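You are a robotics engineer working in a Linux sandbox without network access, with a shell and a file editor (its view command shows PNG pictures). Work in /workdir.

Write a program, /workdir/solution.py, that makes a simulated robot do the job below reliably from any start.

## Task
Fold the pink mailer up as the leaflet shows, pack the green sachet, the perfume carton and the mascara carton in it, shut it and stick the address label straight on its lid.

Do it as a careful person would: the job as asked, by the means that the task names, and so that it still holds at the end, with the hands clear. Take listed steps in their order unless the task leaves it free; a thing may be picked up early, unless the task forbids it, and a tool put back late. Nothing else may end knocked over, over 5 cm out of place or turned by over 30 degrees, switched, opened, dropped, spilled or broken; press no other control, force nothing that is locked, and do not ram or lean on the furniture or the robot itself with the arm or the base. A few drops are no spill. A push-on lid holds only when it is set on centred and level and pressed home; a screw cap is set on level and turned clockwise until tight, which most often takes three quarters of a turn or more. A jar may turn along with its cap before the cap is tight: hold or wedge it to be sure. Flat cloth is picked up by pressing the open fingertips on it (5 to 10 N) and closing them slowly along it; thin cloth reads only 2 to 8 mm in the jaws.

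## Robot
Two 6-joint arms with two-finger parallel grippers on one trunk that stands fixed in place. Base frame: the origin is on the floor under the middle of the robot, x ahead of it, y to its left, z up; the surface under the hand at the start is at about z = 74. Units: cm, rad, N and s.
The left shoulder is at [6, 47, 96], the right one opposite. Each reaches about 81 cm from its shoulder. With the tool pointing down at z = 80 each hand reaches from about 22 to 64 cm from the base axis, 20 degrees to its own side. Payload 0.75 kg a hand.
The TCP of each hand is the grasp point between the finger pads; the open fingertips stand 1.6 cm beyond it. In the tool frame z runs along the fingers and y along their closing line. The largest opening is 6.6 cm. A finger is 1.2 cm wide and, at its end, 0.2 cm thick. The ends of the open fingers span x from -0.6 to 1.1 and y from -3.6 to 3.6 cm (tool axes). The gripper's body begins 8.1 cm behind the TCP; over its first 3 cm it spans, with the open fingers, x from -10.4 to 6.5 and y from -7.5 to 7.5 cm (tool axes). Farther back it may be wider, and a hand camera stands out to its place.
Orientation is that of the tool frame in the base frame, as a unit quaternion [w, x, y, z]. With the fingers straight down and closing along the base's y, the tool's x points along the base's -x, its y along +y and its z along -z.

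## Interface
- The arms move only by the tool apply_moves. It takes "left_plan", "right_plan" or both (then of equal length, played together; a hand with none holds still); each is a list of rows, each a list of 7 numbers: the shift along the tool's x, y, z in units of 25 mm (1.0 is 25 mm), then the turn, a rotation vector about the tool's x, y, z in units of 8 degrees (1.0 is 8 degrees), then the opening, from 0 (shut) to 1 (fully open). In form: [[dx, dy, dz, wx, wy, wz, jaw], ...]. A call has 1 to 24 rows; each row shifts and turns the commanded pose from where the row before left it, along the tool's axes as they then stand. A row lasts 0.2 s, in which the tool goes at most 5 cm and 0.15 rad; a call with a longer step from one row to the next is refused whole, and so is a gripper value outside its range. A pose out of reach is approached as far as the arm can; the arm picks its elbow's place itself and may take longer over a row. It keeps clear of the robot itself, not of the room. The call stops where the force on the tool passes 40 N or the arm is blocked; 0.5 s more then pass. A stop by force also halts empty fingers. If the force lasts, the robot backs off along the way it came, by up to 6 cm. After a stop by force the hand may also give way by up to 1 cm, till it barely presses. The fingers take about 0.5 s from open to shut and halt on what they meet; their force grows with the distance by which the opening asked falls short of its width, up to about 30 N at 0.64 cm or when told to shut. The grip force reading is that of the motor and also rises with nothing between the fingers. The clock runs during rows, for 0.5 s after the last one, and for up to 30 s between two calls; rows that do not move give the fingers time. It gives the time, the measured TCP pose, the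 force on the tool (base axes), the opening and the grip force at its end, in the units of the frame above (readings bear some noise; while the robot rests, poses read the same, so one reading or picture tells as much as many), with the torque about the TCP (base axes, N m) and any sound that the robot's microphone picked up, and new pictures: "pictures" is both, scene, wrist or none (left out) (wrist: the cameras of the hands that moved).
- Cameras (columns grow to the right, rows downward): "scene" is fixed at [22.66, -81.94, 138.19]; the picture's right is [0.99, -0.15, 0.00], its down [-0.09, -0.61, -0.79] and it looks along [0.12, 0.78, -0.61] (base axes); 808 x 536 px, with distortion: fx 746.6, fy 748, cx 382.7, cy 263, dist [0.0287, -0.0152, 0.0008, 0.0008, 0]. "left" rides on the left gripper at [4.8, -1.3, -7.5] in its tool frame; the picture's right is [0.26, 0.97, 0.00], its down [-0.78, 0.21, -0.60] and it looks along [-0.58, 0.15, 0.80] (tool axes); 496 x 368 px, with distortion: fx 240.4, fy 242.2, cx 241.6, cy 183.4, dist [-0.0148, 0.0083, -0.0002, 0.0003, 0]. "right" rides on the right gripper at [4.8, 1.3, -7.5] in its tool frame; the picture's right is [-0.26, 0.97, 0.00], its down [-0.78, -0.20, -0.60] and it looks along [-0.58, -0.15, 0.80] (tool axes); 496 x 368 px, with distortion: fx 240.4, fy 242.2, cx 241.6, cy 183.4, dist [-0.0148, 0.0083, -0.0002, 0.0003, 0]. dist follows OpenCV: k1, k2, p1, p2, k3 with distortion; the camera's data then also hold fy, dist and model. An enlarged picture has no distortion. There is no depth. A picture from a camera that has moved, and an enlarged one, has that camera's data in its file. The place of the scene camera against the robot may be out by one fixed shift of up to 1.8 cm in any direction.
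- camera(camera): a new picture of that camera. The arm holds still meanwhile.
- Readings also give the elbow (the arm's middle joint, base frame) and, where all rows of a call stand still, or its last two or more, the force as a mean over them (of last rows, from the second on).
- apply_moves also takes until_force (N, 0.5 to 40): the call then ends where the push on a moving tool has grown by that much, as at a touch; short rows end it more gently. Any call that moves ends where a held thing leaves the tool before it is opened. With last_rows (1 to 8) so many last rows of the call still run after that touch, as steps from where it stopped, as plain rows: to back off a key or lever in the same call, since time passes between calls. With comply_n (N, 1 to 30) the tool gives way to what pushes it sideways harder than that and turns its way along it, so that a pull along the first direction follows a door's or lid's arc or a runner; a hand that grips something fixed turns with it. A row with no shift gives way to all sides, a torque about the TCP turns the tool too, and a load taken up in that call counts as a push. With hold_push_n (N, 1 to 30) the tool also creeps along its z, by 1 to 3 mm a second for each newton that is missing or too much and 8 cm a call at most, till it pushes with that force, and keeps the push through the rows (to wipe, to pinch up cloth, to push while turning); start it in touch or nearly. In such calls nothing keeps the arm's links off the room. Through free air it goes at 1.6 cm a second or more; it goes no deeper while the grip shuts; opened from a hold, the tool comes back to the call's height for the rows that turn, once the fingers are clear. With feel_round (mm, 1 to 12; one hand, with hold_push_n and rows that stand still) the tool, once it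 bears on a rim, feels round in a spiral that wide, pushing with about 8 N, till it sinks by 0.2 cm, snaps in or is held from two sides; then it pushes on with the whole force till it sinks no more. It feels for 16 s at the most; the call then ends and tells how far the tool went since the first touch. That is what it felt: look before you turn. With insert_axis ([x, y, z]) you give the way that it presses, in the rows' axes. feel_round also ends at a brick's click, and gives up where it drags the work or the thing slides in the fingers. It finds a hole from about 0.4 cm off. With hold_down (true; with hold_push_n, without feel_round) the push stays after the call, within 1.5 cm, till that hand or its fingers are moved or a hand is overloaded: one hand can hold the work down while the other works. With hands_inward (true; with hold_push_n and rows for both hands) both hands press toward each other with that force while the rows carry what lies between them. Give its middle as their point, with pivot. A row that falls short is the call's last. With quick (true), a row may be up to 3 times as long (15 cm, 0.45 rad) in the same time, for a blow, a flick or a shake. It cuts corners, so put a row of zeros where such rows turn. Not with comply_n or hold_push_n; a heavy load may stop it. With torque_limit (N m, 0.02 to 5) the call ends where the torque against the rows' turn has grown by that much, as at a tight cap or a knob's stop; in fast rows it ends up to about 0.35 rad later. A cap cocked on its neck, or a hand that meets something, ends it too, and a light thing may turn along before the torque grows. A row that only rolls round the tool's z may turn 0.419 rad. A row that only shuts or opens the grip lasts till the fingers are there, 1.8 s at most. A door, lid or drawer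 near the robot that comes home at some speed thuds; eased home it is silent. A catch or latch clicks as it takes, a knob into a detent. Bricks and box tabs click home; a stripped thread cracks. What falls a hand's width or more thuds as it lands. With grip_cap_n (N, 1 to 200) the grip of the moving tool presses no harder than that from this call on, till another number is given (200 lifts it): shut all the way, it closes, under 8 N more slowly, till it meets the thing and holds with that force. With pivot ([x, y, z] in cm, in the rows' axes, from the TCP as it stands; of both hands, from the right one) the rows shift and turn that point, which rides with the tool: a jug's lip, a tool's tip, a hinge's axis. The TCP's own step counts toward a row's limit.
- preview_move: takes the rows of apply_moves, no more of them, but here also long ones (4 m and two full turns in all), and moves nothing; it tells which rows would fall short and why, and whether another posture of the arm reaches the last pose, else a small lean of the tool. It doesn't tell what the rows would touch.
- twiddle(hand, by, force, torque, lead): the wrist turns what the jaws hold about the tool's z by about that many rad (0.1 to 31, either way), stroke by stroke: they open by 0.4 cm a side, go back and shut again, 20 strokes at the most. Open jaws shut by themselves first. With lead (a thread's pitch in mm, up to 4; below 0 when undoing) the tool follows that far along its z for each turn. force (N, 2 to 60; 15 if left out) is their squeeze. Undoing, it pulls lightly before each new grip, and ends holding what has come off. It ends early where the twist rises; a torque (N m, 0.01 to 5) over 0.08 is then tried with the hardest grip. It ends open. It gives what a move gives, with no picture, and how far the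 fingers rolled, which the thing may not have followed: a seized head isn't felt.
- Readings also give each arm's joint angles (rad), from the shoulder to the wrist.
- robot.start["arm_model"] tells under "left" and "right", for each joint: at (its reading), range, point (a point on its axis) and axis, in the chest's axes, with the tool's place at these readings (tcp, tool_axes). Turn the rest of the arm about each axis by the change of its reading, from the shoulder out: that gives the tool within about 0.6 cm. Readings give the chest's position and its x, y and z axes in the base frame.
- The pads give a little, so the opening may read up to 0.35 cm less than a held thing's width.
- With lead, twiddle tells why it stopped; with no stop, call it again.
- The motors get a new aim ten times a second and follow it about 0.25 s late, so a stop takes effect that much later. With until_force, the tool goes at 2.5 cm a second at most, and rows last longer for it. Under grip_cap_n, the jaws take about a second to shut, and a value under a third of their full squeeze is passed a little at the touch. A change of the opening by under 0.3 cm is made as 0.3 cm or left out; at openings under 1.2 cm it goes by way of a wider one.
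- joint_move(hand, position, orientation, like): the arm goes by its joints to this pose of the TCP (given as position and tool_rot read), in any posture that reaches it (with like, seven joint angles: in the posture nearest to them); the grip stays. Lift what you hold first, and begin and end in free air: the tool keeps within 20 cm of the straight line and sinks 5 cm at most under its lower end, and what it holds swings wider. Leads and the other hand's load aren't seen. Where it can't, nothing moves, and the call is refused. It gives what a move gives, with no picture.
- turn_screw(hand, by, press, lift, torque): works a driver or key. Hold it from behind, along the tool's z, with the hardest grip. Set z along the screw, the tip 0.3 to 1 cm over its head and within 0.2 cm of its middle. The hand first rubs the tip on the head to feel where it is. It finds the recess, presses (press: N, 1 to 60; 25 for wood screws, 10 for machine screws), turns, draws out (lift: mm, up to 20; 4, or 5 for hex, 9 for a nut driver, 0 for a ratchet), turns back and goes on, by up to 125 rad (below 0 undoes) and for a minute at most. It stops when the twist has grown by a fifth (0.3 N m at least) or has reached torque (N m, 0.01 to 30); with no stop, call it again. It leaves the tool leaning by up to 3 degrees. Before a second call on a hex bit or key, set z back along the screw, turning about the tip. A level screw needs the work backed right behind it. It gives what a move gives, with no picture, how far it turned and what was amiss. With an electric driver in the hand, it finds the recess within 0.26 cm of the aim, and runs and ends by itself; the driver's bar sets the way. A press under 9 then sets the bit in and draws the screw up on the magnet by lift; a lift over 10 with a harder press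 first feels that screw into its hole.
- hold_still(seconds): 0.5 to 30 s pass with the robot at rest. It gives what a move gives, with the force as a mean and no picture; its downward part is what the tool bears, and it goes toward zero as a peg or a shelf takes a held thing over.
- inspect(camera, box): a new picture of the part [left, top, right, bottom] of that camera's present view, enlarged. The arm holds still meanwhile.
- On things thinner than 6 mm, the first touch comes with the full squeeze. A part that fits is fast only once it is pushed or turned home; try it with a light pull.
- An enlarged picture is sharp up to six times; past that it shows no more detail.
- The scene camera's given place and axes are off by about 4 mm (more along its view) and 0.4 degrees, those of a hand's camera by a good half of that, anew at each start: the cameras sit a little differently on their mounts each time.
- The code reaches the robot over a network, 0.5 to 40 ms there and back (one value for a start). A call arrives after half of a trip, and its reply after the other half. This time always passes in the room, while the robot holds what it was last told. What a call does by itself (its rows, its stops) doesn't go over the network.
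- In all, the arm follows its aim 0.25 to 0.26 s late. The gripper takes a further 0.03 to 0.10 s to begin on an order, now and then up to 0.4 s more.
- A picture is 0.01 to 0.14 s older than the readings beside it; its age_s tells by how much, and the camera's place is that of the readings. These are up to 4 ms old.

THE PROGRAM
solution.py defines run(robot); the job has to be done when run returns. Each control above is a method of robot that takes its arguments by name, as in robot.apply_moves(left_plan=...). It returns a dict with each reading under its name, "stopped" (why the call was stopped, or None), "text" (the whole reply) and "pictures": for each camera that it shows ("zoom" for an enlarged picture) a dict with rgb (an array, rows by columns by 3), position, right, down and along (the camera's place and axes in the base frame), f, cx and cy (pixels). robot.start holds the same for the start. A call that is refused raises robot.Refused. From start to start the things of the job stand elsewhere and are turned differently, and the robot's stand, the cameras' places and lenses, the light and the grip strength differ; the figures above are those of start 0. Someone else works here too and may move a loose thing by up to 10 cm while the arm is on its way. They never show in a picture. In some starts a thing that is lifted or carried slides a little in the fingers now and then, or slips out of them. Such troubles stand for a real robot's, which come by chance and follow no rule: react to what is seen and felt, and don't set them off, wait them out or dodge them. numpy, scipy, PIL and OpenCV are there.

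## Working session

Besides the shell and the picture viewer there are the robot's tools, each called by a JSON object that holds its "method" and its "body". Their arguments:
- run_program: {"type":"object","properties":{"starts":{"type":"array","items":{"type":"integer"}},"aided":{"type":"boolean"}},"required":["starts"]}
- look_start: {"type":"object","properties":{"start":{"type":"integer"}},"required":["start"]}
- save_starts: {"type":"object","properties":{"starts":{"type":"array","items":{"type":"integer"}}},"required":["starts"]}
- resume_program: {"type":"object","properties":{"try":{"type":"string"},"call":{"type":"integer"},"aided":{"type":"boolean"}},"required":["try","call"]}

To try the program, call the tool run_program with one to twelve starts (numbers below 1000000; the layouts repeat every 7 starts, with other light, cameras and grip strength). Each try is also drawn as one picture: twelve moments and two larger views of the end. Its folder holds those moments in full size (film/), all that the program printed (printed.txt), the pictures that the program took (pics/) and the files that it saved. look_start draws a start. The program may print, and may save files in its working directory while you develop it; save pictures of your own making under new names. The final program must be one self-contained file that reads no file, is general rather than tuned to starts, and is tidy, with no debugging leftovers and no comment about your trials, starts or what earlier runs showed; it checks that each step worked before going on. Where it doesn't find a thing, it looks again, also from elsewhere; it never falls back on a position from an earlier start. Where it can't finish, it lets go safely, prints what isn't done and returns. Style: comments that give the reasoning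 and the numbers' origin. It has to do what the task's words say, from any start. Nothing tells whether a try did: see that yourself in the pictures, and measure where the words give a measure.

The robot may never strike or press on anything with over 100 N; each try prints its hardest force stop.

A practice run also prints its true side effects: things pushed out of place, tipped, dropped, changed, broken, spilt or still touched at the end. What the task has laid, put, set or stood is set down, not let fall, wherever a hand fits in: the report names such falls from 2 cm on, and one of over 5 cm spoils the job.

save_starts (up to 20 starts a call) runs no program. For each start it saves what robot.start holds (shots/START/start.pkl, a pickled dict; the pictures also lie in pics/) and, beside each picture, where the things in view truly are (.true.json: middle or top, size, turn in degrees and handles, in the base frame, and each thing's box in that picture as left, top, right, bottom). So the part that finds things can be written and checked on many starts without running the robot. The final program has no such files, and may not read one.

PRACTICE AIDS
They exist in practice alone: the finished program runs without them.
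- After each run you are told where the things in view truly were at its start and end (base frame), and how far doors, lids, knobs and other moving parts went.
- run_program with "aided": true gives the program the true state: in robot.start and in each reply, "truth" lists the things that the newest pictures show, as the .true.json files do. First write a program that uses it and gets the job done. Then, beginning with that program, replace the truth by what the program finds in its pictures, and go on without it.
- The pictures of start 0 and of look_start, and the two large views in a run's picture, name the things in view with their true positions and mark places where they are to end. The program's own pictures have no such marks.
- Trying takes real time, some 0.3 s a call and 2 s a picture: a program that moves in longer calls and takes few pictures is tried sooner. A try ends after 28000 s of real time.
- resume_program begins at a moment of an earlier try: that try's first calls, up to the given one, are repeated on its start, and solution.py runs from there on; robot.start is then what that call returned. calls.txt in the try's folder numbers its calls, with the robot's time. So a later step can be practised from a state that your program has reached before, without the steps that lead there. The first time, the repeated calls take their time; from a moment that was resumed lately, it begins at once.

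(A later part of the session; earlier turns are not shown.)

View /workdir/dev/m.png

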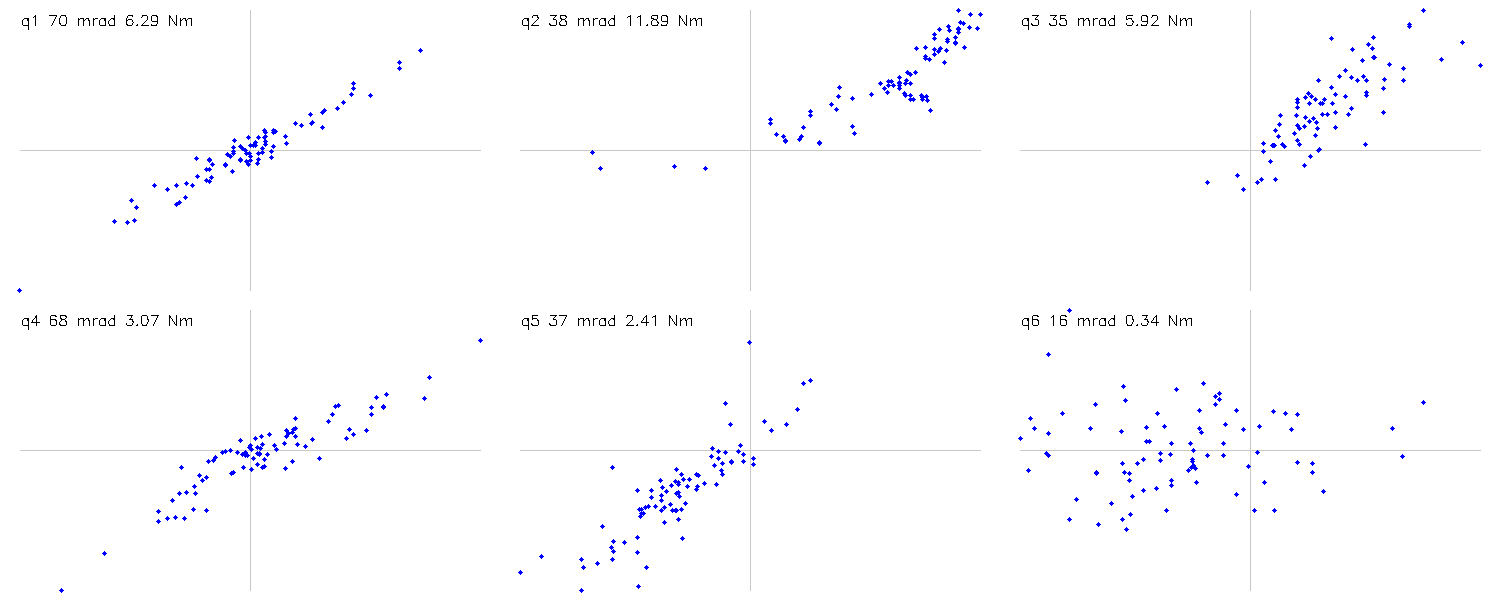

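```bash
cd /workdir; ls dev; wc -l dev/*.py
```

```text
Bf.pkl
_s.py
base0.py
cal.pkl
d_dev.py
d_truth.py
e1.py
e2.py
e3.py
e4.py
e5.py
exp0.py
exp1.py
kin.py
lib.py
m.png
m1.png
m2.png
mk.sh
mont.py
p1_motion.py
p2_model.py
p3_view.py
p4_belief.py
p5_rig.py
r_cal.py
rect.png
sim.py
t1.py
t2.py
t3.py
t4.py
t5.py
t6.py
t7.py
t8.py
v0.py
   37 dev/_s.py
   64 dev/base0.py
   56 dev/d_dev.py
   24 dev/d_truth.py
   17 dev/e1.py
   15 dev/e2.py
   19 dev/e3.py
   62 dev/e4.py
    8 dev/e5.py
   73 dev/exp0.py
   64 dev/exp1.py
   14 dev/kin.py
   29 dev/lib.py
   11 dev/mont.py
   98 dev/p1_motion.py
  118 dev/p2_model.py
   96 dev/p3_view.py
  160 dev/p4_belief.py
  110 dev/p5_rig.py
    9 dev/r_cal.py
   59 dev/sim.py
   11 dev/t1.py
   12 dev/t2.py
   36 dev/t3.py
   20 dev/t4.py
   48 dev/t5.py
   17 dev/t6.py
   33 dev/t7.py
   21 dev/t8.py
   64 dev/v0.py
 1405 total
```

```bash
cd /workdir/dev; cat p1_motion.py p2_model.py p5_rig.py
```

```text
from collections import namedtuple
from itertools import product

import numpy as np
import cv2
from scipy.spatial.transform import Rotation

HANDS = ("left", "right")
TIP = np.array([0.33, 0, 1.65])     # midway between the fingertips, in the tool frame
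HALF_OPEN = 3.3     # half of the largest opening


def rotv(v):
    return cv2.Rodrigues(np.asarray(v, float))[0]


def logr(R):
    return Rotation.from_matrix(R).as_rotvec()


def rx(a):
    c, s = np.cos(a), np.sin(a)
    return np.array([[1, 0, 0], [0, c, -s], [0, s, c]])


def ry(a):
    c, s = np.cos(a), np.sin(a)
    return np.array([[c, 0, s], [0, 1, 0], [-s, 0, c]])


def rz(a):
    c, s = np.cos(a), np.sin(a)
    return np.array([[c, -s, 0], [s, c, 0], [0, 0, 1]])


rad, deg, norm = np.radians, np.degrees, np.linalg.norm
DOWN = np.diag([-1.0, 1.0, -1.0])


def vec(*a):
    return np.array(a, float)


def tool(azimuth, tilt, roll=0):
    """Fingers lean by tilt from straight down toward azimuth. With roll 0 the hand camera hangs
    underneath and the jaws close sideways; with roll +-90 one finger is below the other."""
    return rz(rad(azimuth)) @ ry(-rad(tilt)) @ DOWN @ rz(rad(roll))


SHOULDER = {"left": vec(6, 47, 96), "right": vec(6, -47, 96)}
SIDE = {"left": 1, "right": -1}
UPPER, FORE, HAND = vec(5.96, 0, 30), 30.0, 19.97
STIFFNESS = vec(43, 265, 227, 10.4, 45, 10.4)
LAG = vec(4, 11.5, 9.5, 3, 3, 5) * 1e-3
SAG = vec(0, 5.5, -1.5, 0, 0, 0) * 1e-3


def chain(hand, q):
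    """TCP, tool axes, and each joint's point and axis, for angles counted the same way on both arms."""
    R = rz(q[0]); p = SHOULDER[hand]
    points, axes = [p, p], [R[:, 2], R[:, 1]]
    R = R @ ry(q[1]); p = p + R @ UPPER
    points.append(p); axes.append(R[:, 1])
    R = R @ ry(q[2]); p = p + FORE * R[:, 2]
    points += [p, p, p]; axes.append(R[:, 2])
    R = R @ rz(q[3]); axes.append(R[:, 1])
    R = R @ ry(q[4]); axes.append(R[:, 2])
    R = R @ rz(q[5])
    return p + HAND * R[:, 2], R, np.array(points), np.array(axes)


def joints(hand, p, R, near=None):
    """Elbow-up inverse of chain(); None where the wrist is out of reach."""
    w = p - HAND * R[:, 2] - SHOULDER[hand]
    upper, crank = norm(UPPER), np.arctan2(UPPER[0], UPPER[2])
    c = (w @ w - upper ** 2 - FORE ** 2) / (2 * upper * FORE)
    if abs(c) > 0.995:
        return None
    bend, yaw = np.arccos(c), np.arctan2(w[1], w[0])
    lift = np.arctan2(np.hypot(w[0], w[1]), w[2]) - np.arctan2(FORE * np.sin(bend), upper + FORE * np.cos(bend)) - crank
    M = (rz(yaw) @ ry(lift + bend + crank)).T @ R
    a, b, c = np.arctan2(M[1, 2], M[0, 2]), np.arccos(np.clip(M[2, 2], -1, 1)), np.arctan2(M[2, 1], -M[2, 0])
    q = vec(yaw, lift, bend + crank, a, b, c)
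    if near is not None:
        other = q + vec(0, 0, 0, np.pi, -2 * b, np.pi)
        both = [near + (x - near + np.pi) % (2 * np.pi) - np.pi for x in (q, other)]
        q = min(both, key=lambda x: norm(x - near))
    return q


def read_joints(reply, hand):
    a, s = reply[hand + "_joint angles"], -SIDE[hand]
    return vec(s * a[0], a[1], a[3], s * a[4], a[5], s * a[6])


def read_pose(reply, hand):
    w, x, y, z = reply[hand + "_tool_rot"]
    return vec(*reply[hand + "_position"]), Rotation.from_quat([x, y, z, w]).as_matrix()


TABLE = 74.0
HALF = 0.15         # half of the card's thickness


def blank():
    """The die-cut as {name: (parent, hinge place, direction away from the hinge, outline)}.

    Flat coordinates in cm: u runs toward the lid, v to the left, from the middle of the floor.
    Every outline starts and ends on its own hinge."""
    def both(half):
        return half + [(u, -v) for u, v in half[::-1]]

    def along(half):
        return half + [(-u, v) for u, v in half[::-1]]

    panels = {
        "floor": (None, 0, (0, 0), [(-5.66, 9.31), (5.66, 9.31), (5.66, -9.31), (-5.66, -9.31)]),
        "front": ("floor", 5.66, (-1, 0), both([(-5.66, 8.98), (-11.9, 8.98)])),
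        "back": ("floor", 5.66, (1, 0), both([(5.66, 8.98), (11.97, 8.98)])),
        "lid": ("back", 11.97, (1, 0), both([(11.97, 8.18), (22.8, 8.18)])),
        "flap": ("lid", 22.8, (1, 0), both([(22.8, 7.7), (26.3, 7.7), (27.3, 7.43), (28.03, 6.7), (28.3, 5.7)])),
    }
    ear = [(5.9, 8.98), (5.9, 13.75), (6.35, 14.22), (10.05, 14.22), (11.45, 11.7), (11.65, 8.98)]
    wing = [(12.1, 8.18), (12.25, 8.9), (12.6, 9.8), (13.25, 10.8), (14.2, 11.8), (15.6, 12.85), (16.75, 13.55),
            (20.15, 13.55), (22.05, 8.18)]
    for hand, s in SIDE.items():
        for name, parent, hinge, outline in (
                ("outer", "floor", 9.31, along([(5.7, 9.31), (5.7, 15.64)])),
                ("top", hand + " outer", 15.64, along([(5.3, 15.64), (5.3, 16.33)])),
                ("inner", hand + " top", 16.33, along([(5.3, 16.33), (5.0, 22.33)])),
                ("front ear", "front", 8.98, [(-u, v) for u, v in ear]),
                ("back ear", "back", 8.98, ear),
                ("wing", "lid", 8.18, wing)):
            panels[hand + " " + name] = (parent, hinge, (0, s), [(u, s * v) for u, v in outline])
    return panels


PANELS = blank()
NAMES = list(PANELS)
INDEX = {name: i for i, name in enumerate(NAMES)}
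PARENT = [INDEX.get(PANELS[n][0]) for n in NAMES]
OUTLINE = [np.c_[PANELS[n][3], np.zeros(len(PANELS[n][3]))] for n in NAMES]
AWAY = np.array([(*PANELS[n][2], 0) for n in NAMES], float)
HINGE = AWAY * np.array([PANELS[n][1] for n in NAMES])[:, None]
UP = vec(0, 0, 1)
AXIS = np.cross(AWAY, UP)
CARRIES = np.eye(len(NAMES), dtype=bool)        # CARRIES[a, b]: turning hinge a moves panel b
for _i in range(1, len(NAMES)):
    CARRIES[:, _i] |= CARRIES[:, PARENT[_i]]


def inward_sides(outline):
    """Unit normals and offsets of an outline's sides: a point p is inside where normals @ p > offsets."""
    d = np.roll(outline, -1, 0) - outline
    n = np.cross(UP, d) / norm(d, axis=1)[:, None]
    n *= np.sign(n[0] @ (outline.mean(0) - outline[0]))
    return n, (n * outline).sum(1)


SIDES = [inward_sides(o) for o in OUTLINE]


def rim_samples(spacing=0.45):
    """Points along all rims: panel, place, outward normal and the hinge they lie on (0 for a cut edge)."""
    rows = []
    for i, outline in enumerate(OUTLINE):
        for a, b, n in zip(outline, np.roll(outline, -1, 0), SIDES[i][0]):
            count = max(1, int(norm(b - a) / spacing))
            for t in (np.arange(count) + 0.5) / count:
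                p = a + (b - a) * t
                crease = [j for j in range(1, len(NAMES)) if (j == i or PARENT[j] == i)
                          and abs((p - HINGE[j]) @ AWAY[j]) < 1e-6
                          and abs(p - (OUTLINE[j][0] + OUTLINE[j][-1]) / 2).max() < norm(OUTLINE[j][0] - OUTLINE[j][-1]) / 2]
                notch = NAMES[i] == "front" and p[0] < -11 and abs(p[1]) < 1.3
                tab = NAMES[i].endswith("inner") and abs(p[1]) > 22.2 and 1.6 < abs(p[0]) < 4.3
                if not notch and not tab:
                    rows.append((i, p, -n, crease[0] if crease else 0))
    for s in (1, -1):
        for e in (1, -1):
            for u in (2.2, 2.7, 3.2, 3.7):      # the four slots in the floor
                rows += [(0, vec(e * u, s * 8.4, 0), vec(0, s, 0), 0), (0, vec(e * u, s * 8.95, 0), vec(0, -s, 0), 0)]
            rows += [(0, vec(e * 1.8, s * 8.67, 0), vec(e, 0, 0), 0), (0, vec(e * 4.15, s * 8.67, 0), vec(-e, 0, 0), 0)]
    for a in (-0.9, -0.3, 0.3, 0.9):            # the thumb notch in the front wall
        d = vec(np.cos(a), np.sin(a), 0)
        rows.append((INDEX["front"], vec(-11.9, 0, 0) + 1.1 * d, -d, 0))
    return [np.array(column) for column in zip(*rows)]


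RIM_PANEL, RIM_POINT, RIM_OUT, RIM_CREASE = rim_samples()


def placed(state):
    """Each panel's rotation and shift from flat coordinates into the base frame.

    state holds the floor's x, y, yaw, lift, two tilts, and then the sixteen fold angles (rad)."""
    R, t = np.empty((len(NAMES), 3, 3)), np.empty((len(NAMES), 3))
    R[0] = rotv((state[4], state[5], 0)) @ rz(state[2])
    t[0] = state[0], state[1], TABLE + HALF + state[3]
    for i in range(1, len(NAMES)):
        p = PARENT[i]
        R[i] = R[p] @ rotv(AXIS[i] * state[5 + i])
        t[i] = t[p] + (R[p] - R[i]) @ HINGE[i]
    return R, t


def hidden(R, t, eye, points, own):
    """Which points another panel hides from the eye."""
    blocked = np.zeros(len(points), bool)
    for i, (n, offset) in enumerate(SIDES):
        e, p = (eye - t[i]) @ R[i], (points - t[i]) @ R[i]
        side = np.sign(e[2])
        behind = np.nonzero((p[:, 2] * side < HALF - 0.04) & (own != i))[0]
        p = p[behind]
        hit = p + (e - p) * ((side * HALF - p[:, 2]) / (e[2] - p[:, 2] + 1e-9))[:, None]
        blocked[behind[(hit @ n.T > offset + 0.01).all(1)]] = True
    return blocked


class Blocked(Exception):
    """The robot stopped a move before its end."""


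# A waypoint in the base frame: the place midway between the fingertips, the tool's axes, the opening,
# the push wanted on the surroundings (N), and the most the tips may travel in a row on the way there.
Way = namedtuple("Way", "tip R jaw push step")


class Rig:
    """Moves the true fingertips along waypoints, through the estimated errors of the arms."""

    def __init__(self, robot):
        self.robot, self.last, self.belief = robot, robot.start, Belief()
        self.command, self.q, self.lag, self.way, self.rows = {}, {}, {}, {}, {}
        for hand in HANDS:
            self.resync(hand, 1.0)

    def resync(self, hand, jaw):
        """Take the measured pose as the commanded one, as the robot does after a stop."""
        self.command[hand] = read_pose(self.last, hand)
        self.q[hand], self.lag[hand], self.rows[hand] = read_joints(self.last, hand), np.zeros(6), []
        self.way[hand] = Way(*self.pose(hand), jaw, np.zeros(3), 1)

    def pose(self, hand):
        p, R = true_chain(hand, read_joints(self.last, hand), self.belief.x)[:2]
        return p + R @ TIP, R

    def frame(self):
        x, y, yaw = self.belief.x[:3]
        return vec(x, y, TABLE), rz(yaw)

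    def at(self, hand, place, lean, jaw, finger=0, push=(0, 0, 0), step=4.0, frame=None):
        """A waypoint in the mailer's frame, mirrored so that one description serves both hands.

        place and push are (toward the lid, toward this hand's side, up from the table). lean is
        (azimuth, tilt, roll) as for tool(), the azimuth counted from the lid's direction toward the
        other hand's side. finger 1 or -1 puts that finger's tip at the place; with roll 90, finger 1
        is the lower one."""
        origin, B = frame or self.frame()
        s = SIDE[hand]
        R = B @ tool(-s * lean[0], lean[1], -s * lean[2])
        tip = origin + B @ (vec(*place) * (1, s, 1)) - R[:, 1] * s * finger * HALF_OPEN * jaw
        return Way(tip, R, jaw, B @ (vec(*push) * (1, s, 1)), step)

    def motor_angles(self, hand, tip, R, near):
        """The joint readings at which the true fingertips are at this pose."""
        e = self.belief.x[ARM[hand]]
        B, S = rotv(e[9:12]), SHOULDER[hand]
        q = joints(hand, S + (tip - R @ TIP - S - e[6:9]) @ B, B.T @ R, near + e[:6])
        return None if q is None else q - e[:6]

    def add_row(self, hand, tip, R, jaw, push):
        q = self.motor_angles(hand, tip, R, self.q[hand])
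        if q is None:
            raise Blocked(f"the {hand} hand cannot reach {tip.round(1)}")
        # Friction leaves each joint behind its command by LAG, and a push bends it by torque / STIFFNESS.
        self.lag[hand] = np.clip(self.lag[hand] + 2 * (q - self.q[hand]), -LAG, LAG)
        self.q[hand] = q
        points, axes = chain(hand, q)[2:]
        goal = chain(hand, q + self.lag[hand] - SAG + np.cross(axes, (tip - points) / 100) @ push / STIFFNESS)[:2]
        p, A = self.command[hand]
        parts = int(max(norm(goal[0] - p) / 4.9, norm(logr(A.T @ goal[1])) / 0.148)) + 1
        shift, turn = (goal[0] - p) / parts, logr(A.T @ goal[1]) / parts
        for i in range(parts):
            self.rows[hand].append([*map(float, shift @ A @ rotv(turn * i) / 2.5), *map(float, deg(turn) / 8), float(jaw)])
        self.command[hand] = goal

    def plan(self, ways):
        """Queue {hand: waypoints}; the hands set out together, after all that was queued before."""
        for hand, path in ways.items():
            for b in path:
                a = self.way[hand]
                turn = logr(a.R.T @ b.R)
                count = int(max(norm(b.tip - a.tip) / b.step, norm(turn) / 0.135, norm(b.push - a.push) / 8) - 1e-6) + 1
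                for t in np.arange(1, count + 1) / count:
                    tip, jaw, push = (u + (v - u) * t for u, v in ((a.tip, b.tip), (a.jaw, b.jaw), (a.push, b.push)))
                    self.add_row(hand, tip, a.R @ rotv(turn * t), np.clip(jaw, 0, 1), push)
                self.way[hand] = b
        self.pause(0)

    def pause(self, rows):
        length = max(map(len, self.rows.values())) + rows
        for hand in HANDS:
            self.rows[hand] += [[0] * 6 + [float(self.way[hand].jaw)]] * (length - len(self.rows[hand]))

    def call(self, name, **arguments):
        reply = getattr(self.robot, name)(**arguments)
        self.last = {**self.last, "pictures": {}, **reply}
        return reply

    def play(self, pictures=None, chunk=24, **options):
        """Send the queued rows. A picture is up to 0.14 s older than its readings, so a still row precedes it."""
        self.pause(1 if pictures else 0)
        rows, self.rows = self.rows, {hand: [] for hand in HANDS}
        count = len(rows["left"])
        for i in range(0, count, chunk):
            if pictures and i + chunk >= count:
                options["pictures"] = pictures
            reply = self.call("apply_moves", **{hand + "_plan": rows[hand][i:i + chunk] for hand in HANDS}, **options)
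            if reply["stopped"]:
                for hand in HANDS:
                    self.resync(hand, rows[hand][i][6])
                raise Blocked(reply["stopped"])

    def views(self):
        return [View(picture, *((name, read_joints(self.last, name)) if name in HANDS else ()))
                for name, picture in self.last["pictures"].items()]
```

```bash
cd /workdir/dev; cat p3_view.py p4_belief.py d_dev.py d_truth.py
```

```text
PINK = 0.17         # log(R B / G^2) is about 0.33 on the card and 0 or less on table, block and goods


class View:
    """One picture with its camera, and the colour maps that the fitting reads."""

    def __init__(self, picture, hand=None, q=None):
        self.hand, self.q, self.spread = hand, q, SHOT_SPREAD * (1 if hand else 0.2)
        self.rgb = picture["rgb"]
        self.eye = np.array(picture["position"], float)
        self.axes = Rotation.from_matrix(np.array([picture[k] for k in ("right", "down", "along")]).T).as_matrix()
        self.given = self.eye, self.axes
        self.focal = vec(picture["f"], picture.get("fy", picture["f"]))
        self.centre = vec(picture["cx"], picture["cy"])
        self.dist = np.array(picture.get("dist", np.zeros(5)), float)
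        smooth = cv2.GaussianBlur(self.rgb.astype(np.float32), (0, 0), 0.7)
        log = np.log(smooth + 8)
        self.colour = np.dstack([log[..., 0] - 2 * log[..., 1] + log[..., 2], log.mean(2)])
        self.pink = cv2.GaussianBlur(self.colour[..., 0], (0, 0), 0.8) > PINK
        # The robot is black. Opening keeps the card's own dark cut edges, which are thin, out of its mask.
        dark = (smooth.max(2) < 62) | ((smooth.max(2) < 85) & ~self.pink)
        self.robot = cv2.morphologyEx(dark.astype(np.uint8), cv2.MORPH_OPEN, np.ones((7, 7), np.uint8))
        self.pink &= self.robot == 0
        self.evidence = ((2.0 * self.pink - 1) * (self.robot == 0)).astype(np.float32)
        self.maps = np.dstack([self.colour, self.pink, self.robot]).astype(np.float32)

    def project(self, points):
        """Pixels and depths of base-frame points."""
        c = (points - self.eye) @ self.axes
        x = c[..., :2] / np.maximum(c[..., 2:], 0.2)
        r2 = np.minimum((x * x).sum(-1, keepdims=True), 2.0)
        k1, k2, p1, p2 = self.dist[:4]
        x = x * (1 + k1 * r2 + k2 * r2 * r2 + 2 * np.clip(x, -2, 2) @ vec(p2, p1)[:, None]) + vec(p2, p1) * r2
        return x * self.focal + self.centre, c[..., 2]

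    def rays(self, pixels):
        K = np.array([[self.focal[0], 0, self.centre[0]], [0, self.focal[1], self.centre[1]], [0, 0, 1]])
        x = cv2.undistortPoints(np.asarray(pixels, float).reshape(-1, 1, 2), K, self.dist).reshape(-1, 2)
        return np.c_[x, np.ones(len(x))] @ self.axes.T

    def on_level(self, pixels, z):
        d = self.rays(pixels)
        return self.eye + d * ((z - self.eye[2]) / d[:, 2])[:, None]

    def sample(self, pixels, maps=None):
        p = pixels.astype(np.float32)
        return cv2.remap(self.maps if maps is None else maps, p[..., 0], p[..., 1], cv2.INTER_LINEAR, borderMode=cv2.BORDER_REPLICATE)

    def inside(self, pixels, margin=3):
        h, w = self.rgb.shape[:2]
        return (pixels > margin).all(-1) & (pixels < vec(w - 1 - margin, h - 1 - margin)).all(-1)


def rims_seen(view, state, R, t, panels=None):
    """The rim points of the faces turned to the camera: number, place, pixel, picture normal, and how
    many pixels a centimetre's shift along each base axis moves them along that normal."""
    bent = np.abs(np.r_[9, state[6:]]) > 0.45       # a crease that is nearly flat shows no edge
    keep = bent[RIM_CREASE]
    k = np.nonzero(keep if panels is None else keep & panels[RIM_PANEL])[0]
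    i = RIM_PANEL[k]
    normal = R[i, :, 2]
    P = np.einsum("nij,nj->ni", R[i], RIM_POINT[k]) + t[i]
    facing = ((view.eye - P) * normal).sum(1)
    P += normal * (np.sign(facing) * HALF)[:, None]
    pixel, depth = view.project(P)
    ok = (depth > 2) & view.inside(pixel) & (np.abs(facing) > 0.1 * norm(view.eye - P, axis=1))
    ok[ok] = ~hidden(R, t, view.eye, P[ok], i[ok])
    k, i, normal, P, pixel, depth = (x[ok] for x in (k, i, normal, P, pixel, depth))
    out = np.einsum("nij,nj->ni", R[i], RIM_OUT[k])
    plane = np.cross(np.cross(normal, out), P - view.eye)
    plane *= np.sign((plane * out).sum(1))[:, None]
    n = (plane @ view.axes)[:, :2]
    size = norm(n, axis=1)[:, None]
    return k, P, pixel, n / size, plane / size * (view.focal[0] / depth)[:, None]


def find_edges(view, pixel, n, reach):
    """For each rim point the offset along n of the likeliest edge with pink on its inner side (nan: none)."""
    span = int(min(reach.max(), 40)) + 6
    steps = np.arange(-span, span + 1.0)
    line = pixel[:, None] + steps[:, None] * n[:, None]
    across = n[:, None, ::-1] * vec(1, -1)
    seen = sum(view.sample(line + a * across) for a in (-1.5, 0, 1.5)) / 3
    change = seen[:, 2:, :2] - seen[:, :-2, :2]
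    strength = np.hypot(np.minimum(change[..., 0], 0) * 1.3, change[..., 1])
    a, b, c = strength[:, 1:-3], strength[:, 2:-2], strength[:, 3:-1]
    steps = steps[3:-3]
    good = (b > a) & (b >= c) & (b > 0.045) & (seen[:, :-6, 2] > 0.6) & (seen[:, 6:, 3] < 0.3)
    good &= (np.abs(steps) < reach[:, None]) & view.inside(line[:, 3:-3])
    merit = np.where(good, np.minimum(b, 0.15) * np.exp(-1.5 * (steps / reach[:, None]) ** 2), 0)
    rows, best = np.arange(len(pixel)), merit.argmax(1)
    a, b, c = a[rows, best], b[rows, best], c[rows, best]
    offset = steps[best] + 0.5 * (a - c) / np.minimum(a - 2 * b + c, -1e-6)
    return np.where(merit[rows, best] > 0, offset, np.nan), seen[:, span, 3] > 0.3


# What is estimated: the mailer's state, the scene camera's offset, and for each arm six joint
# offsets, its mount on the stand and its camera's mount on the gripper.
BOX, SCENE = slice(0, 22), slice(22, 28)
ARM = {"left": slice(28, 46), "right": slice(46, 64)}
SIZE = 64
ARM_SPREAD = np.r_[rad([1.0, 0.4, 0.4, 3, 3, 3]), 0.7, 0.4, 0.3, rad([0.35, 0.35, 0.1]), [0.2] * 3, rad([0.15] * 3)]
SCENE_SPREAD = np.r_[[1.2] * 3, rad([0.4] * 3)]
SHOT_SPREAD = np.r_[[0.06] * 3, rad([0.12] * 3)]    # noise of the readings that place one picture
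# Outline of the left hand's open fingertips as its camera sees them (the right hand's is its mirror image).
FINGER_OUTLINE = np.array([[[1.38, 4.27, -0.97], [0.83, 3.22, 1.65], [-0.19, 3.22, 1.65], [-0.78, 3.24, -0.97]],
                           [[-1.06, -3.58, -0.97], [-0.2, -3.35, 1.65], [0.86, -3.36, 1.65], [1.38, -4.47, -0.97]]])


def true_chain(hand, q, x):
    """chain() with the arm's estimated errors."""
    e = x[ARM[hand]]
    p, R, points, axes = chain(hand, q + e[:6])
    B, S = rotv(e[9:12]), SHOULDER[hand]
    return S + e[6:9] + B @ (p - S), B @ R, S + e[6:9] + (points - S) @ B.T, axes @ B.T


def aim(view, x, jitter=np.zeros(6)):
    """Put the view's camera where the estimate x has it; gives how its shift and turn depend on x."""
    J = np.zeros((6, SIZE))
    if view.hand is None:
        eye, axes = view.given[0] + x[SCENE][:3], rotv(x[SCENE][3:]) @ view.given[1]
        J[:, SCENE] = np.eye(6)
    else:
        p0, R0 = chain(view.hand, view.q)[:2]
        p, R, points, spin = true_chain(view.hand, view.q, x)
        mount = x[ARM[view.hand]][12:]
        eye = p + R @ ((view.given[0] - p0) @ R0 + mount[:3])
        axes = R @ rotv(mount[3:]) @ R0.T @ view.given[1]
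        I, O = np.eye(3), np.zeros((3, 3))
        J[:, ARM[view.hand]] = np.block([[np.cross(spin, eye - points).T, I, np.cross(I, eye - points[0]).T, R, O],
                                         [spin.T, O, I, O, R]])
    view.eye, view.axes = eye + jitter[:3], rotv(jitter[3:]) @ axes
    return J


def solve_robustly(J, r, sigma, tolerance, info, pull):
    """A least-squares step that heeds the prior (info, pull) and discounts residuals beyond the tolerance."""
    step = np.zeros(len(pull))
    for _ in range(4):
        w = 1 / (sigma ** 2 * (1 + ((r - J @ step) / tolerance) ** 2) ** 2)
        H = J.T @ (J * w[:, None]) + info
        step = np.linalg.solve(H, J.T @ (w * r) + info @ pull)
    return step, H


class Belief:
    """Mean and covariance of all that is estimated, updated from the card's edges in the pictures."""

    def __init__(self):
        self.x = np.zeros(SIZE)
        flat = np.r_[10, 10, 1, 0.01, 1e-4, 1e-4, [1e-3] * 16]
        self.cov = np.diag(np.r_[flat, SCENE_SPREAD, ARM_SPREAD, ARM_SPREAD] ** 2)

    def sight_fingers(self, view):
        """The open fingertips show how the camera sits on the gripper."""
        a, b = FINGER_OUTLINE[:, :-1].reshape(-1, 1, 3), FINGER_OUTLINE[:, 1:].reshape(-1, 1, 3)
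        mirror = vec(1, SIDE[view.hand], 1)
        points = (a + (b - a) * np.linspace(0.2, 0.8, 6)[:, None]).reshape(-1, 3) * mirror
        along = np.repeat((b - a)[:, 0], 6, 0) * mirror
        grey = cv2.GaussianBlur(view.rgb.astype(np.float32).mean(2), (0, 0), 1.0)
        info, x = np.linalg.inv(self.cov), self.x.copy()
        mount = slice(ARM[view.hand].stop - 6, ARM[view.hand].stop)
        for reach in (16, 10, 5, 3):
            aim(view, x)
            p, R = true_chain(view.hand, view.q, x)[:2]
            P = p + points @ R.T
            pixel, depth = view.project(P)
            plane = np.cross(P - view.eye, along @ R.T) * SIDE[view.hand]
            n = (plane @ view.axes)[:, :2]
            size = norm(n, axis=1)[:, None]
            g = plane / size * (view.focal[0] / depth)[:, None]
            steps = np.arange(-reach, reach + 0.1, 0.25)
            seen = view.sample(pixel[:, None] + steps[:, None] * (n / size)[:, None], grey)
            rise = seen[:, 8:] - seen[:, :-8]
            ok = rise.max(1) > 12
            J = np.zeros((ok.sum(), SIZE))
            J[:, mount] = -np.c_[g @ R, np.cross(P - view.eye, g) @ R][ok]
            step, H = solve_robustly(J, steps[4:-4][rise.argmax(1)][ok], 2.0, reach, info, self.x - x)
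            x += step
        self.x, self.cov = x, np.linalg.inv(H)

    def fit(self, views, guess=None, jitters=None, reaches=(0.8, 0.6, 0.4, 0.3, 0.2, 0.2)):
        """Gauss-Newton on the rims from the guess on; reaches (cm) is how far each round looks for an edge."""
        total = SIZE + 6 * len(views)
        info = np.diag(np.r_[np.zeros(SIZE), np.concatenate([v.spread for v in views]) ** -2.0])
        info[:SIZE, :SIZE] = np.linalg.inv(self.cov)
        prior = np.r_[self.x, np.zeros(total - SIZE)]
        x = prior.copy()
        if guess is not None:
            x[:SIZE] = guess
        if jitters is not None:
            x[SIZE:] = np.ravel(jitters)
        for reach in reaches:
            R, t = placed(x[BOX])
            spin, pivot = np.einsum("nij,nj->ni", R, AXIS)[1:], (np.einsum("nij,nj->ni", R, HINGE) + t)[1:]
            rows = []
            for number, view in enumerate(views):
                own = slice(SIZE + 6 * number, SIZE + 6 * number + 6)
                camera = aim(view, x[:SIZE], x[own])
                k, P, pixel, n, g = rims_seen(view, x[BOX], R, t)
                if len(k) == 0:
                    continue
                scale = view.focal[0] / norm(P - view.eye, axis=1)
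                span = np.clip(reach * scale, 2.5, 30)
                offset = find_edges(view, pixel, n, span)[0]
                ok = ~np.isnan(offset)
                k, P, g, scale, span, offset = (a[ok] for a in (k, P, g, scale, span, offset))
                J = np.zeros((len(k), total))
                J[:, own] = -np.c_[g, np.cross(P - view.eye, g)]
                J[:, :SIZE] = J[:, own] @ camera
                turn = np.cross(P - t[0], g)
                J[:, :6] = np.c_[g[:, :2], turn[:, 2], g[:, 2], turn[:, :2]]
                J[:, 6:22] = (np.cross(P, g) @ spin.T - g @ np.cross(spin, pivot).T) * CARRIES[1:, RIM_PANEL[k]].T
                # Neighbouring points share their errors, so each counts as several times less sure than it is.
                rows.append((J, offset, np.hypot(1.2, 0.08 * scale) * np.where(RIM_CREASE[k] > 0, 2, 1), 0.6 * span))
            if not rows:
                return self.x, self.cov
            step, H = solve_robustly(*(np.concatenate(column) for column in zip(*rows)), info, prior - x)
            x += step
        return x[:SIZE], np.linalg.inv(H)[:SIZE, :SIZE]

    def swivel(self, view, x, limit=9):
        """The turn of a camera that best lays the model's outline on the pink region."""
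        aim(view, x)
        P, _, n = rims_seen(view, x[BOX], *placed(x[BOX]))[1:4]
        evidence = cv2.GaussianBlur(view.evidence, (0, 0), 3)
        start, best = view.axes, (0, np.zeros(3))
        if len(P) > 10:
            for turn in rad(list(product(np.arange(-limit, limit + 1), np.arange(-limit, limit + 1), (-6, -3, 0, 3, 6)))):
                view.axes = start @ rotv(turn)
                pixel = view.project(P)[0]
                inner, outer = view.sample(np.array([pixel - 4 * n, pixel + 4 * n]), evidence)
                best = max(best, ((inner - outer)[view.inside(pixel)].sum(), start @ turn), key=lambda b: b[0])
        return np.r_[0, 0, 0, best[1]]

    def locate_flat(self, views):
        """Place and yaw of the flat blank: its shape is slid over the pink seen on the table's plane."""
        cell = 0.5
        xs, ys = np.arange(-10, 90, cell), np.arange(-55, 55, cell)
        grid = np.dstack([*np.meshgrid(xs, ys), np.full((len(ys), len(xs)), TABLE + 2 * HALF)])
        evidence = 0
        for view in views:
            aim(view, self.x)
            pixel, depth = view.project(grid)
            evidence = evidence + view.sample(pixel, view.evidence) * (view.inside(pixel) & (depth > 2))
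        best = (-np.inf,)
        for yaw in rad(np.arange(-180, 180, 3)):
            shape = np.zeros((129, 129), np.float32)
            for outline in OUTLINE:
                cv2.fillPoly(shape, [np.round(((outline @ rz(yaw).T)[:, :2] / cell + 64) * 16).astype(np.int32)], 1, shift=4)
            _, score, _, (i, j) = cv2.minMaxLoc(cv2.filter2D(evidence.astype(np.float32), -1, shape, borderType=cv2.BORDER_CONSTANT))
            best = max(best, (score, xs[i], ys[j], yaw))
        return best[0] * cell ** 2, vec(*best[1:])

SHORT={n:(n[0].upper() if n[0] in 'lr' and ' ' in n else '')+{'front':'F','back':'B','lid':'Lid','flap':'Flap','outer':'o','top':'t','inner':'i','front ear':'fe','back ear':'be','wing':'w','floor':''}[n.split(' ',1)[1] if ' ' in n else n] for n in NAMES}
def fmt(v): return ' '.join(f'{a:.1f}' for a in v)
def angles(st): return ' '.join(f'{SHORT[n]}={deg(st[5+i]):.0f}' for i,n in enumerate(NAMES) if i and abs(deg(st[5+i]))>1.5)
class Dev(Rig):
    """aided harness: truth for the mailer, vision for the arms, resumable"""
    verbose=True
    def __init__(s,robot):
        s.n=0; s.hist=[]; s.true=np.zeros(22); s.shift=np.zeros(3); s.memo={}
        super().__init__(robot)
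        if robot.start['clock']>0:
            best=None
            for f in sorted(glob.glob('/workdir/runs/*/hist2.pkl'))[-40:]:
                for e in pickle.load(open(f,'rb')):
                    d=abs(e[0]-robot.start['clock'])*.1+np.abs(np.array(e[1])-robot.start['left_position']).sum()+np.abs(np.array(e[2])-robot.start['right_position']).sum()
                    if best is None or d<=best[0]: best=(d,e)
            d=pickle.loads(best[1][3]); print('resume',round(best[0],2),best[1][4])
            s.belief.x,s.belief.cov=d.pop('x'),d.pop('cov'); s.way={h:Way(*w) for h,w in d.pop('way').items()}; s.__dict__.update(d)
        s.upd()
    def upd(s):
        if 'truth' in s.last: s.true=truth_state(s.last['truth'],s.true)
    def mark(s,name):
        d=dict(x=s.belief.x,cov=s.belief.cov,way={h:tuple(w) for h,w in s.way.items()},**{k:getattr(s,k) for k in('command','q','lag','true','shift','memo','n')})
        s.hist.append((s.last['clock'],s.last['left_position'],s.last['right_position'],pickle.dumps(d),name)); pickle.dump(s.hist,open('hist2.pkl','wb'))
        print('== mark',name,'call',s.n,'t',s.last['clock'])
    def call(s,name,**k):
        r=super().call(name,**k); s.n+=1; s.upd()
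        if r.get('pictures'): pickle.dump({**{k:v for k,v in s.last.items() if k!='arm_model'},'x':s.belief.x.copy(),'cov':s.belief.cov.copy(),'true':s.true.copy(),'shift':s.shift},open(f'pic{s.n:03d}.pkl','wb'))
        extra=[l for l in r['text'].split('\n') if any(w in l for w in('short','stopped','sound','click','heard'))]
        if extra: print('  !!',extra)
        if s.verbose and name=='apply_moves':
            o,B=s.frame(); line=f"{s.n} {s.last['clock']:.1f}"
            for h in HANDS:
                if np.abs(np.array(k[h+'_plan'])[:,:6]).sum()>0: line+=f" {h[0]} {fmt((s.pose(h)[0]-o)@B*vec(1,SIDE[h],1))} F {' '.join('%.0f'%f for f in s.last[h+'_wrist_force']@B*vec(1,SIDE[h],1))} w{s.last[h+'_grip_width']:.1f};"
            m=[t for t in s.last.get('truth',[]) if t['name']=='pink mailer']
            print(line,angles(s.true),'|',fmt(s.true[:3]*vec(1,1,57.3)),*[f"z{t['centre'][2]} t{t['tilt']}" for t in m if t['tilt'] or t['centre'][2]>74.2])
        return r
    log=[]
    def play(s,*a,**k):
        super().play(*a,**k)
        for h in HANDS:
            q=read_joints(s.last,h); s.log.append((s.n,h,joints(h,*s.command[h],q),q,s.last[h+'_wrist_force'],s.last[h+'_ft_torque'],tuple(s.way[h]),s.pose(h)[0],s.q[h].copy()))
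        pickle.dump(s.log,open('log.pkl','wb'))
    def sync(s):
        s.belief.x[BOX]=s.true; s.belief.x[:3]+=s.shift
    def start(s):
        B=s.belief; V=s.views()
        for v in V:
            if v.hand: B.sight_fingers(v)
        B.x[:3]=B.locate_flat(V)[1]
        B.x,B.cov=B.fit(V,None,[B.swivel(v,B.x,9 if v.hand else 2) for v in V],(1.5,1.2,1,.8,.6,.4,.3,.2,.2))
        for place,lean in (((4,13,16),(90,15,90)),((4,12,14),(90,60,170))):
            s.plan({h:[s.at(h,place,lean,1)] for h in HANDS}); s.play('wrist'); V=s.views()
            B.x,B.cov=B.fit(V,None,[B.swivel(v,B.x,4) for v in V])
        s.shift=B.x[:3]-s.true[:3]; print('shift',s.shift)
    def ang(s,n): return deg(s.true[5+INDEX[n]])

import pickle,glob,os,time
np.set_printoptions(precision=2, suppress=True, linewidth=170)
TN={'front wall':'front','back wall':'back','lid':'lid','tuck flap':'flap'}
for h in HANDS: TN.update({h+' outer wall':h+' outer',h+' wall top':h+' top',h+' inner wall':h+' inner',h+' front ear':h+' front ear',h+' back ear':h+' back ear',h+' lid wing':h+' wing'})
def truth_state(T,st=None):
    st=np.zeros(22) if st is None else st.copy()
    D={t['name']:t for t in T}
    for n,t in D.items():
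        if n[12:] in TN: st[5+INDEX[TN[n[12:]]]]=rad(t['now'])
        elif 'now' in t: print('unknown',n)
    if 'pink mailer' in D:
        m=D['pink mailer']; st[:4]=*m['centre'][:2],rad(m['yaw']+90),0
        A=[np.zeros(2)];B=[m['centre'][:2]]
        R,t=placed(np.r_[0,0,0,0,0,0,st[6:]])
        for n,x in D.items():
            if n[12:] in TN:
                i=INDEX[TN[n[12:]]]
                if 'ear' in n or 'wing' in n: continue
                A.append((R[i]@HINGE[i]+t[i])[:2]);B.append(x['pivot'][:2])
        if len(A)>4 and m['tilt']<1:
            A=np.array(A)@[1,1j];B=np.array(B)@[1,1j]
            y=np.angle(((B-B.mean())*np.conj(A-A.mean())).sum()); c=B.mean()-np.exp(1j*y)*A.mean(); st[:3]=c.real,c.imag,y
    return st
```

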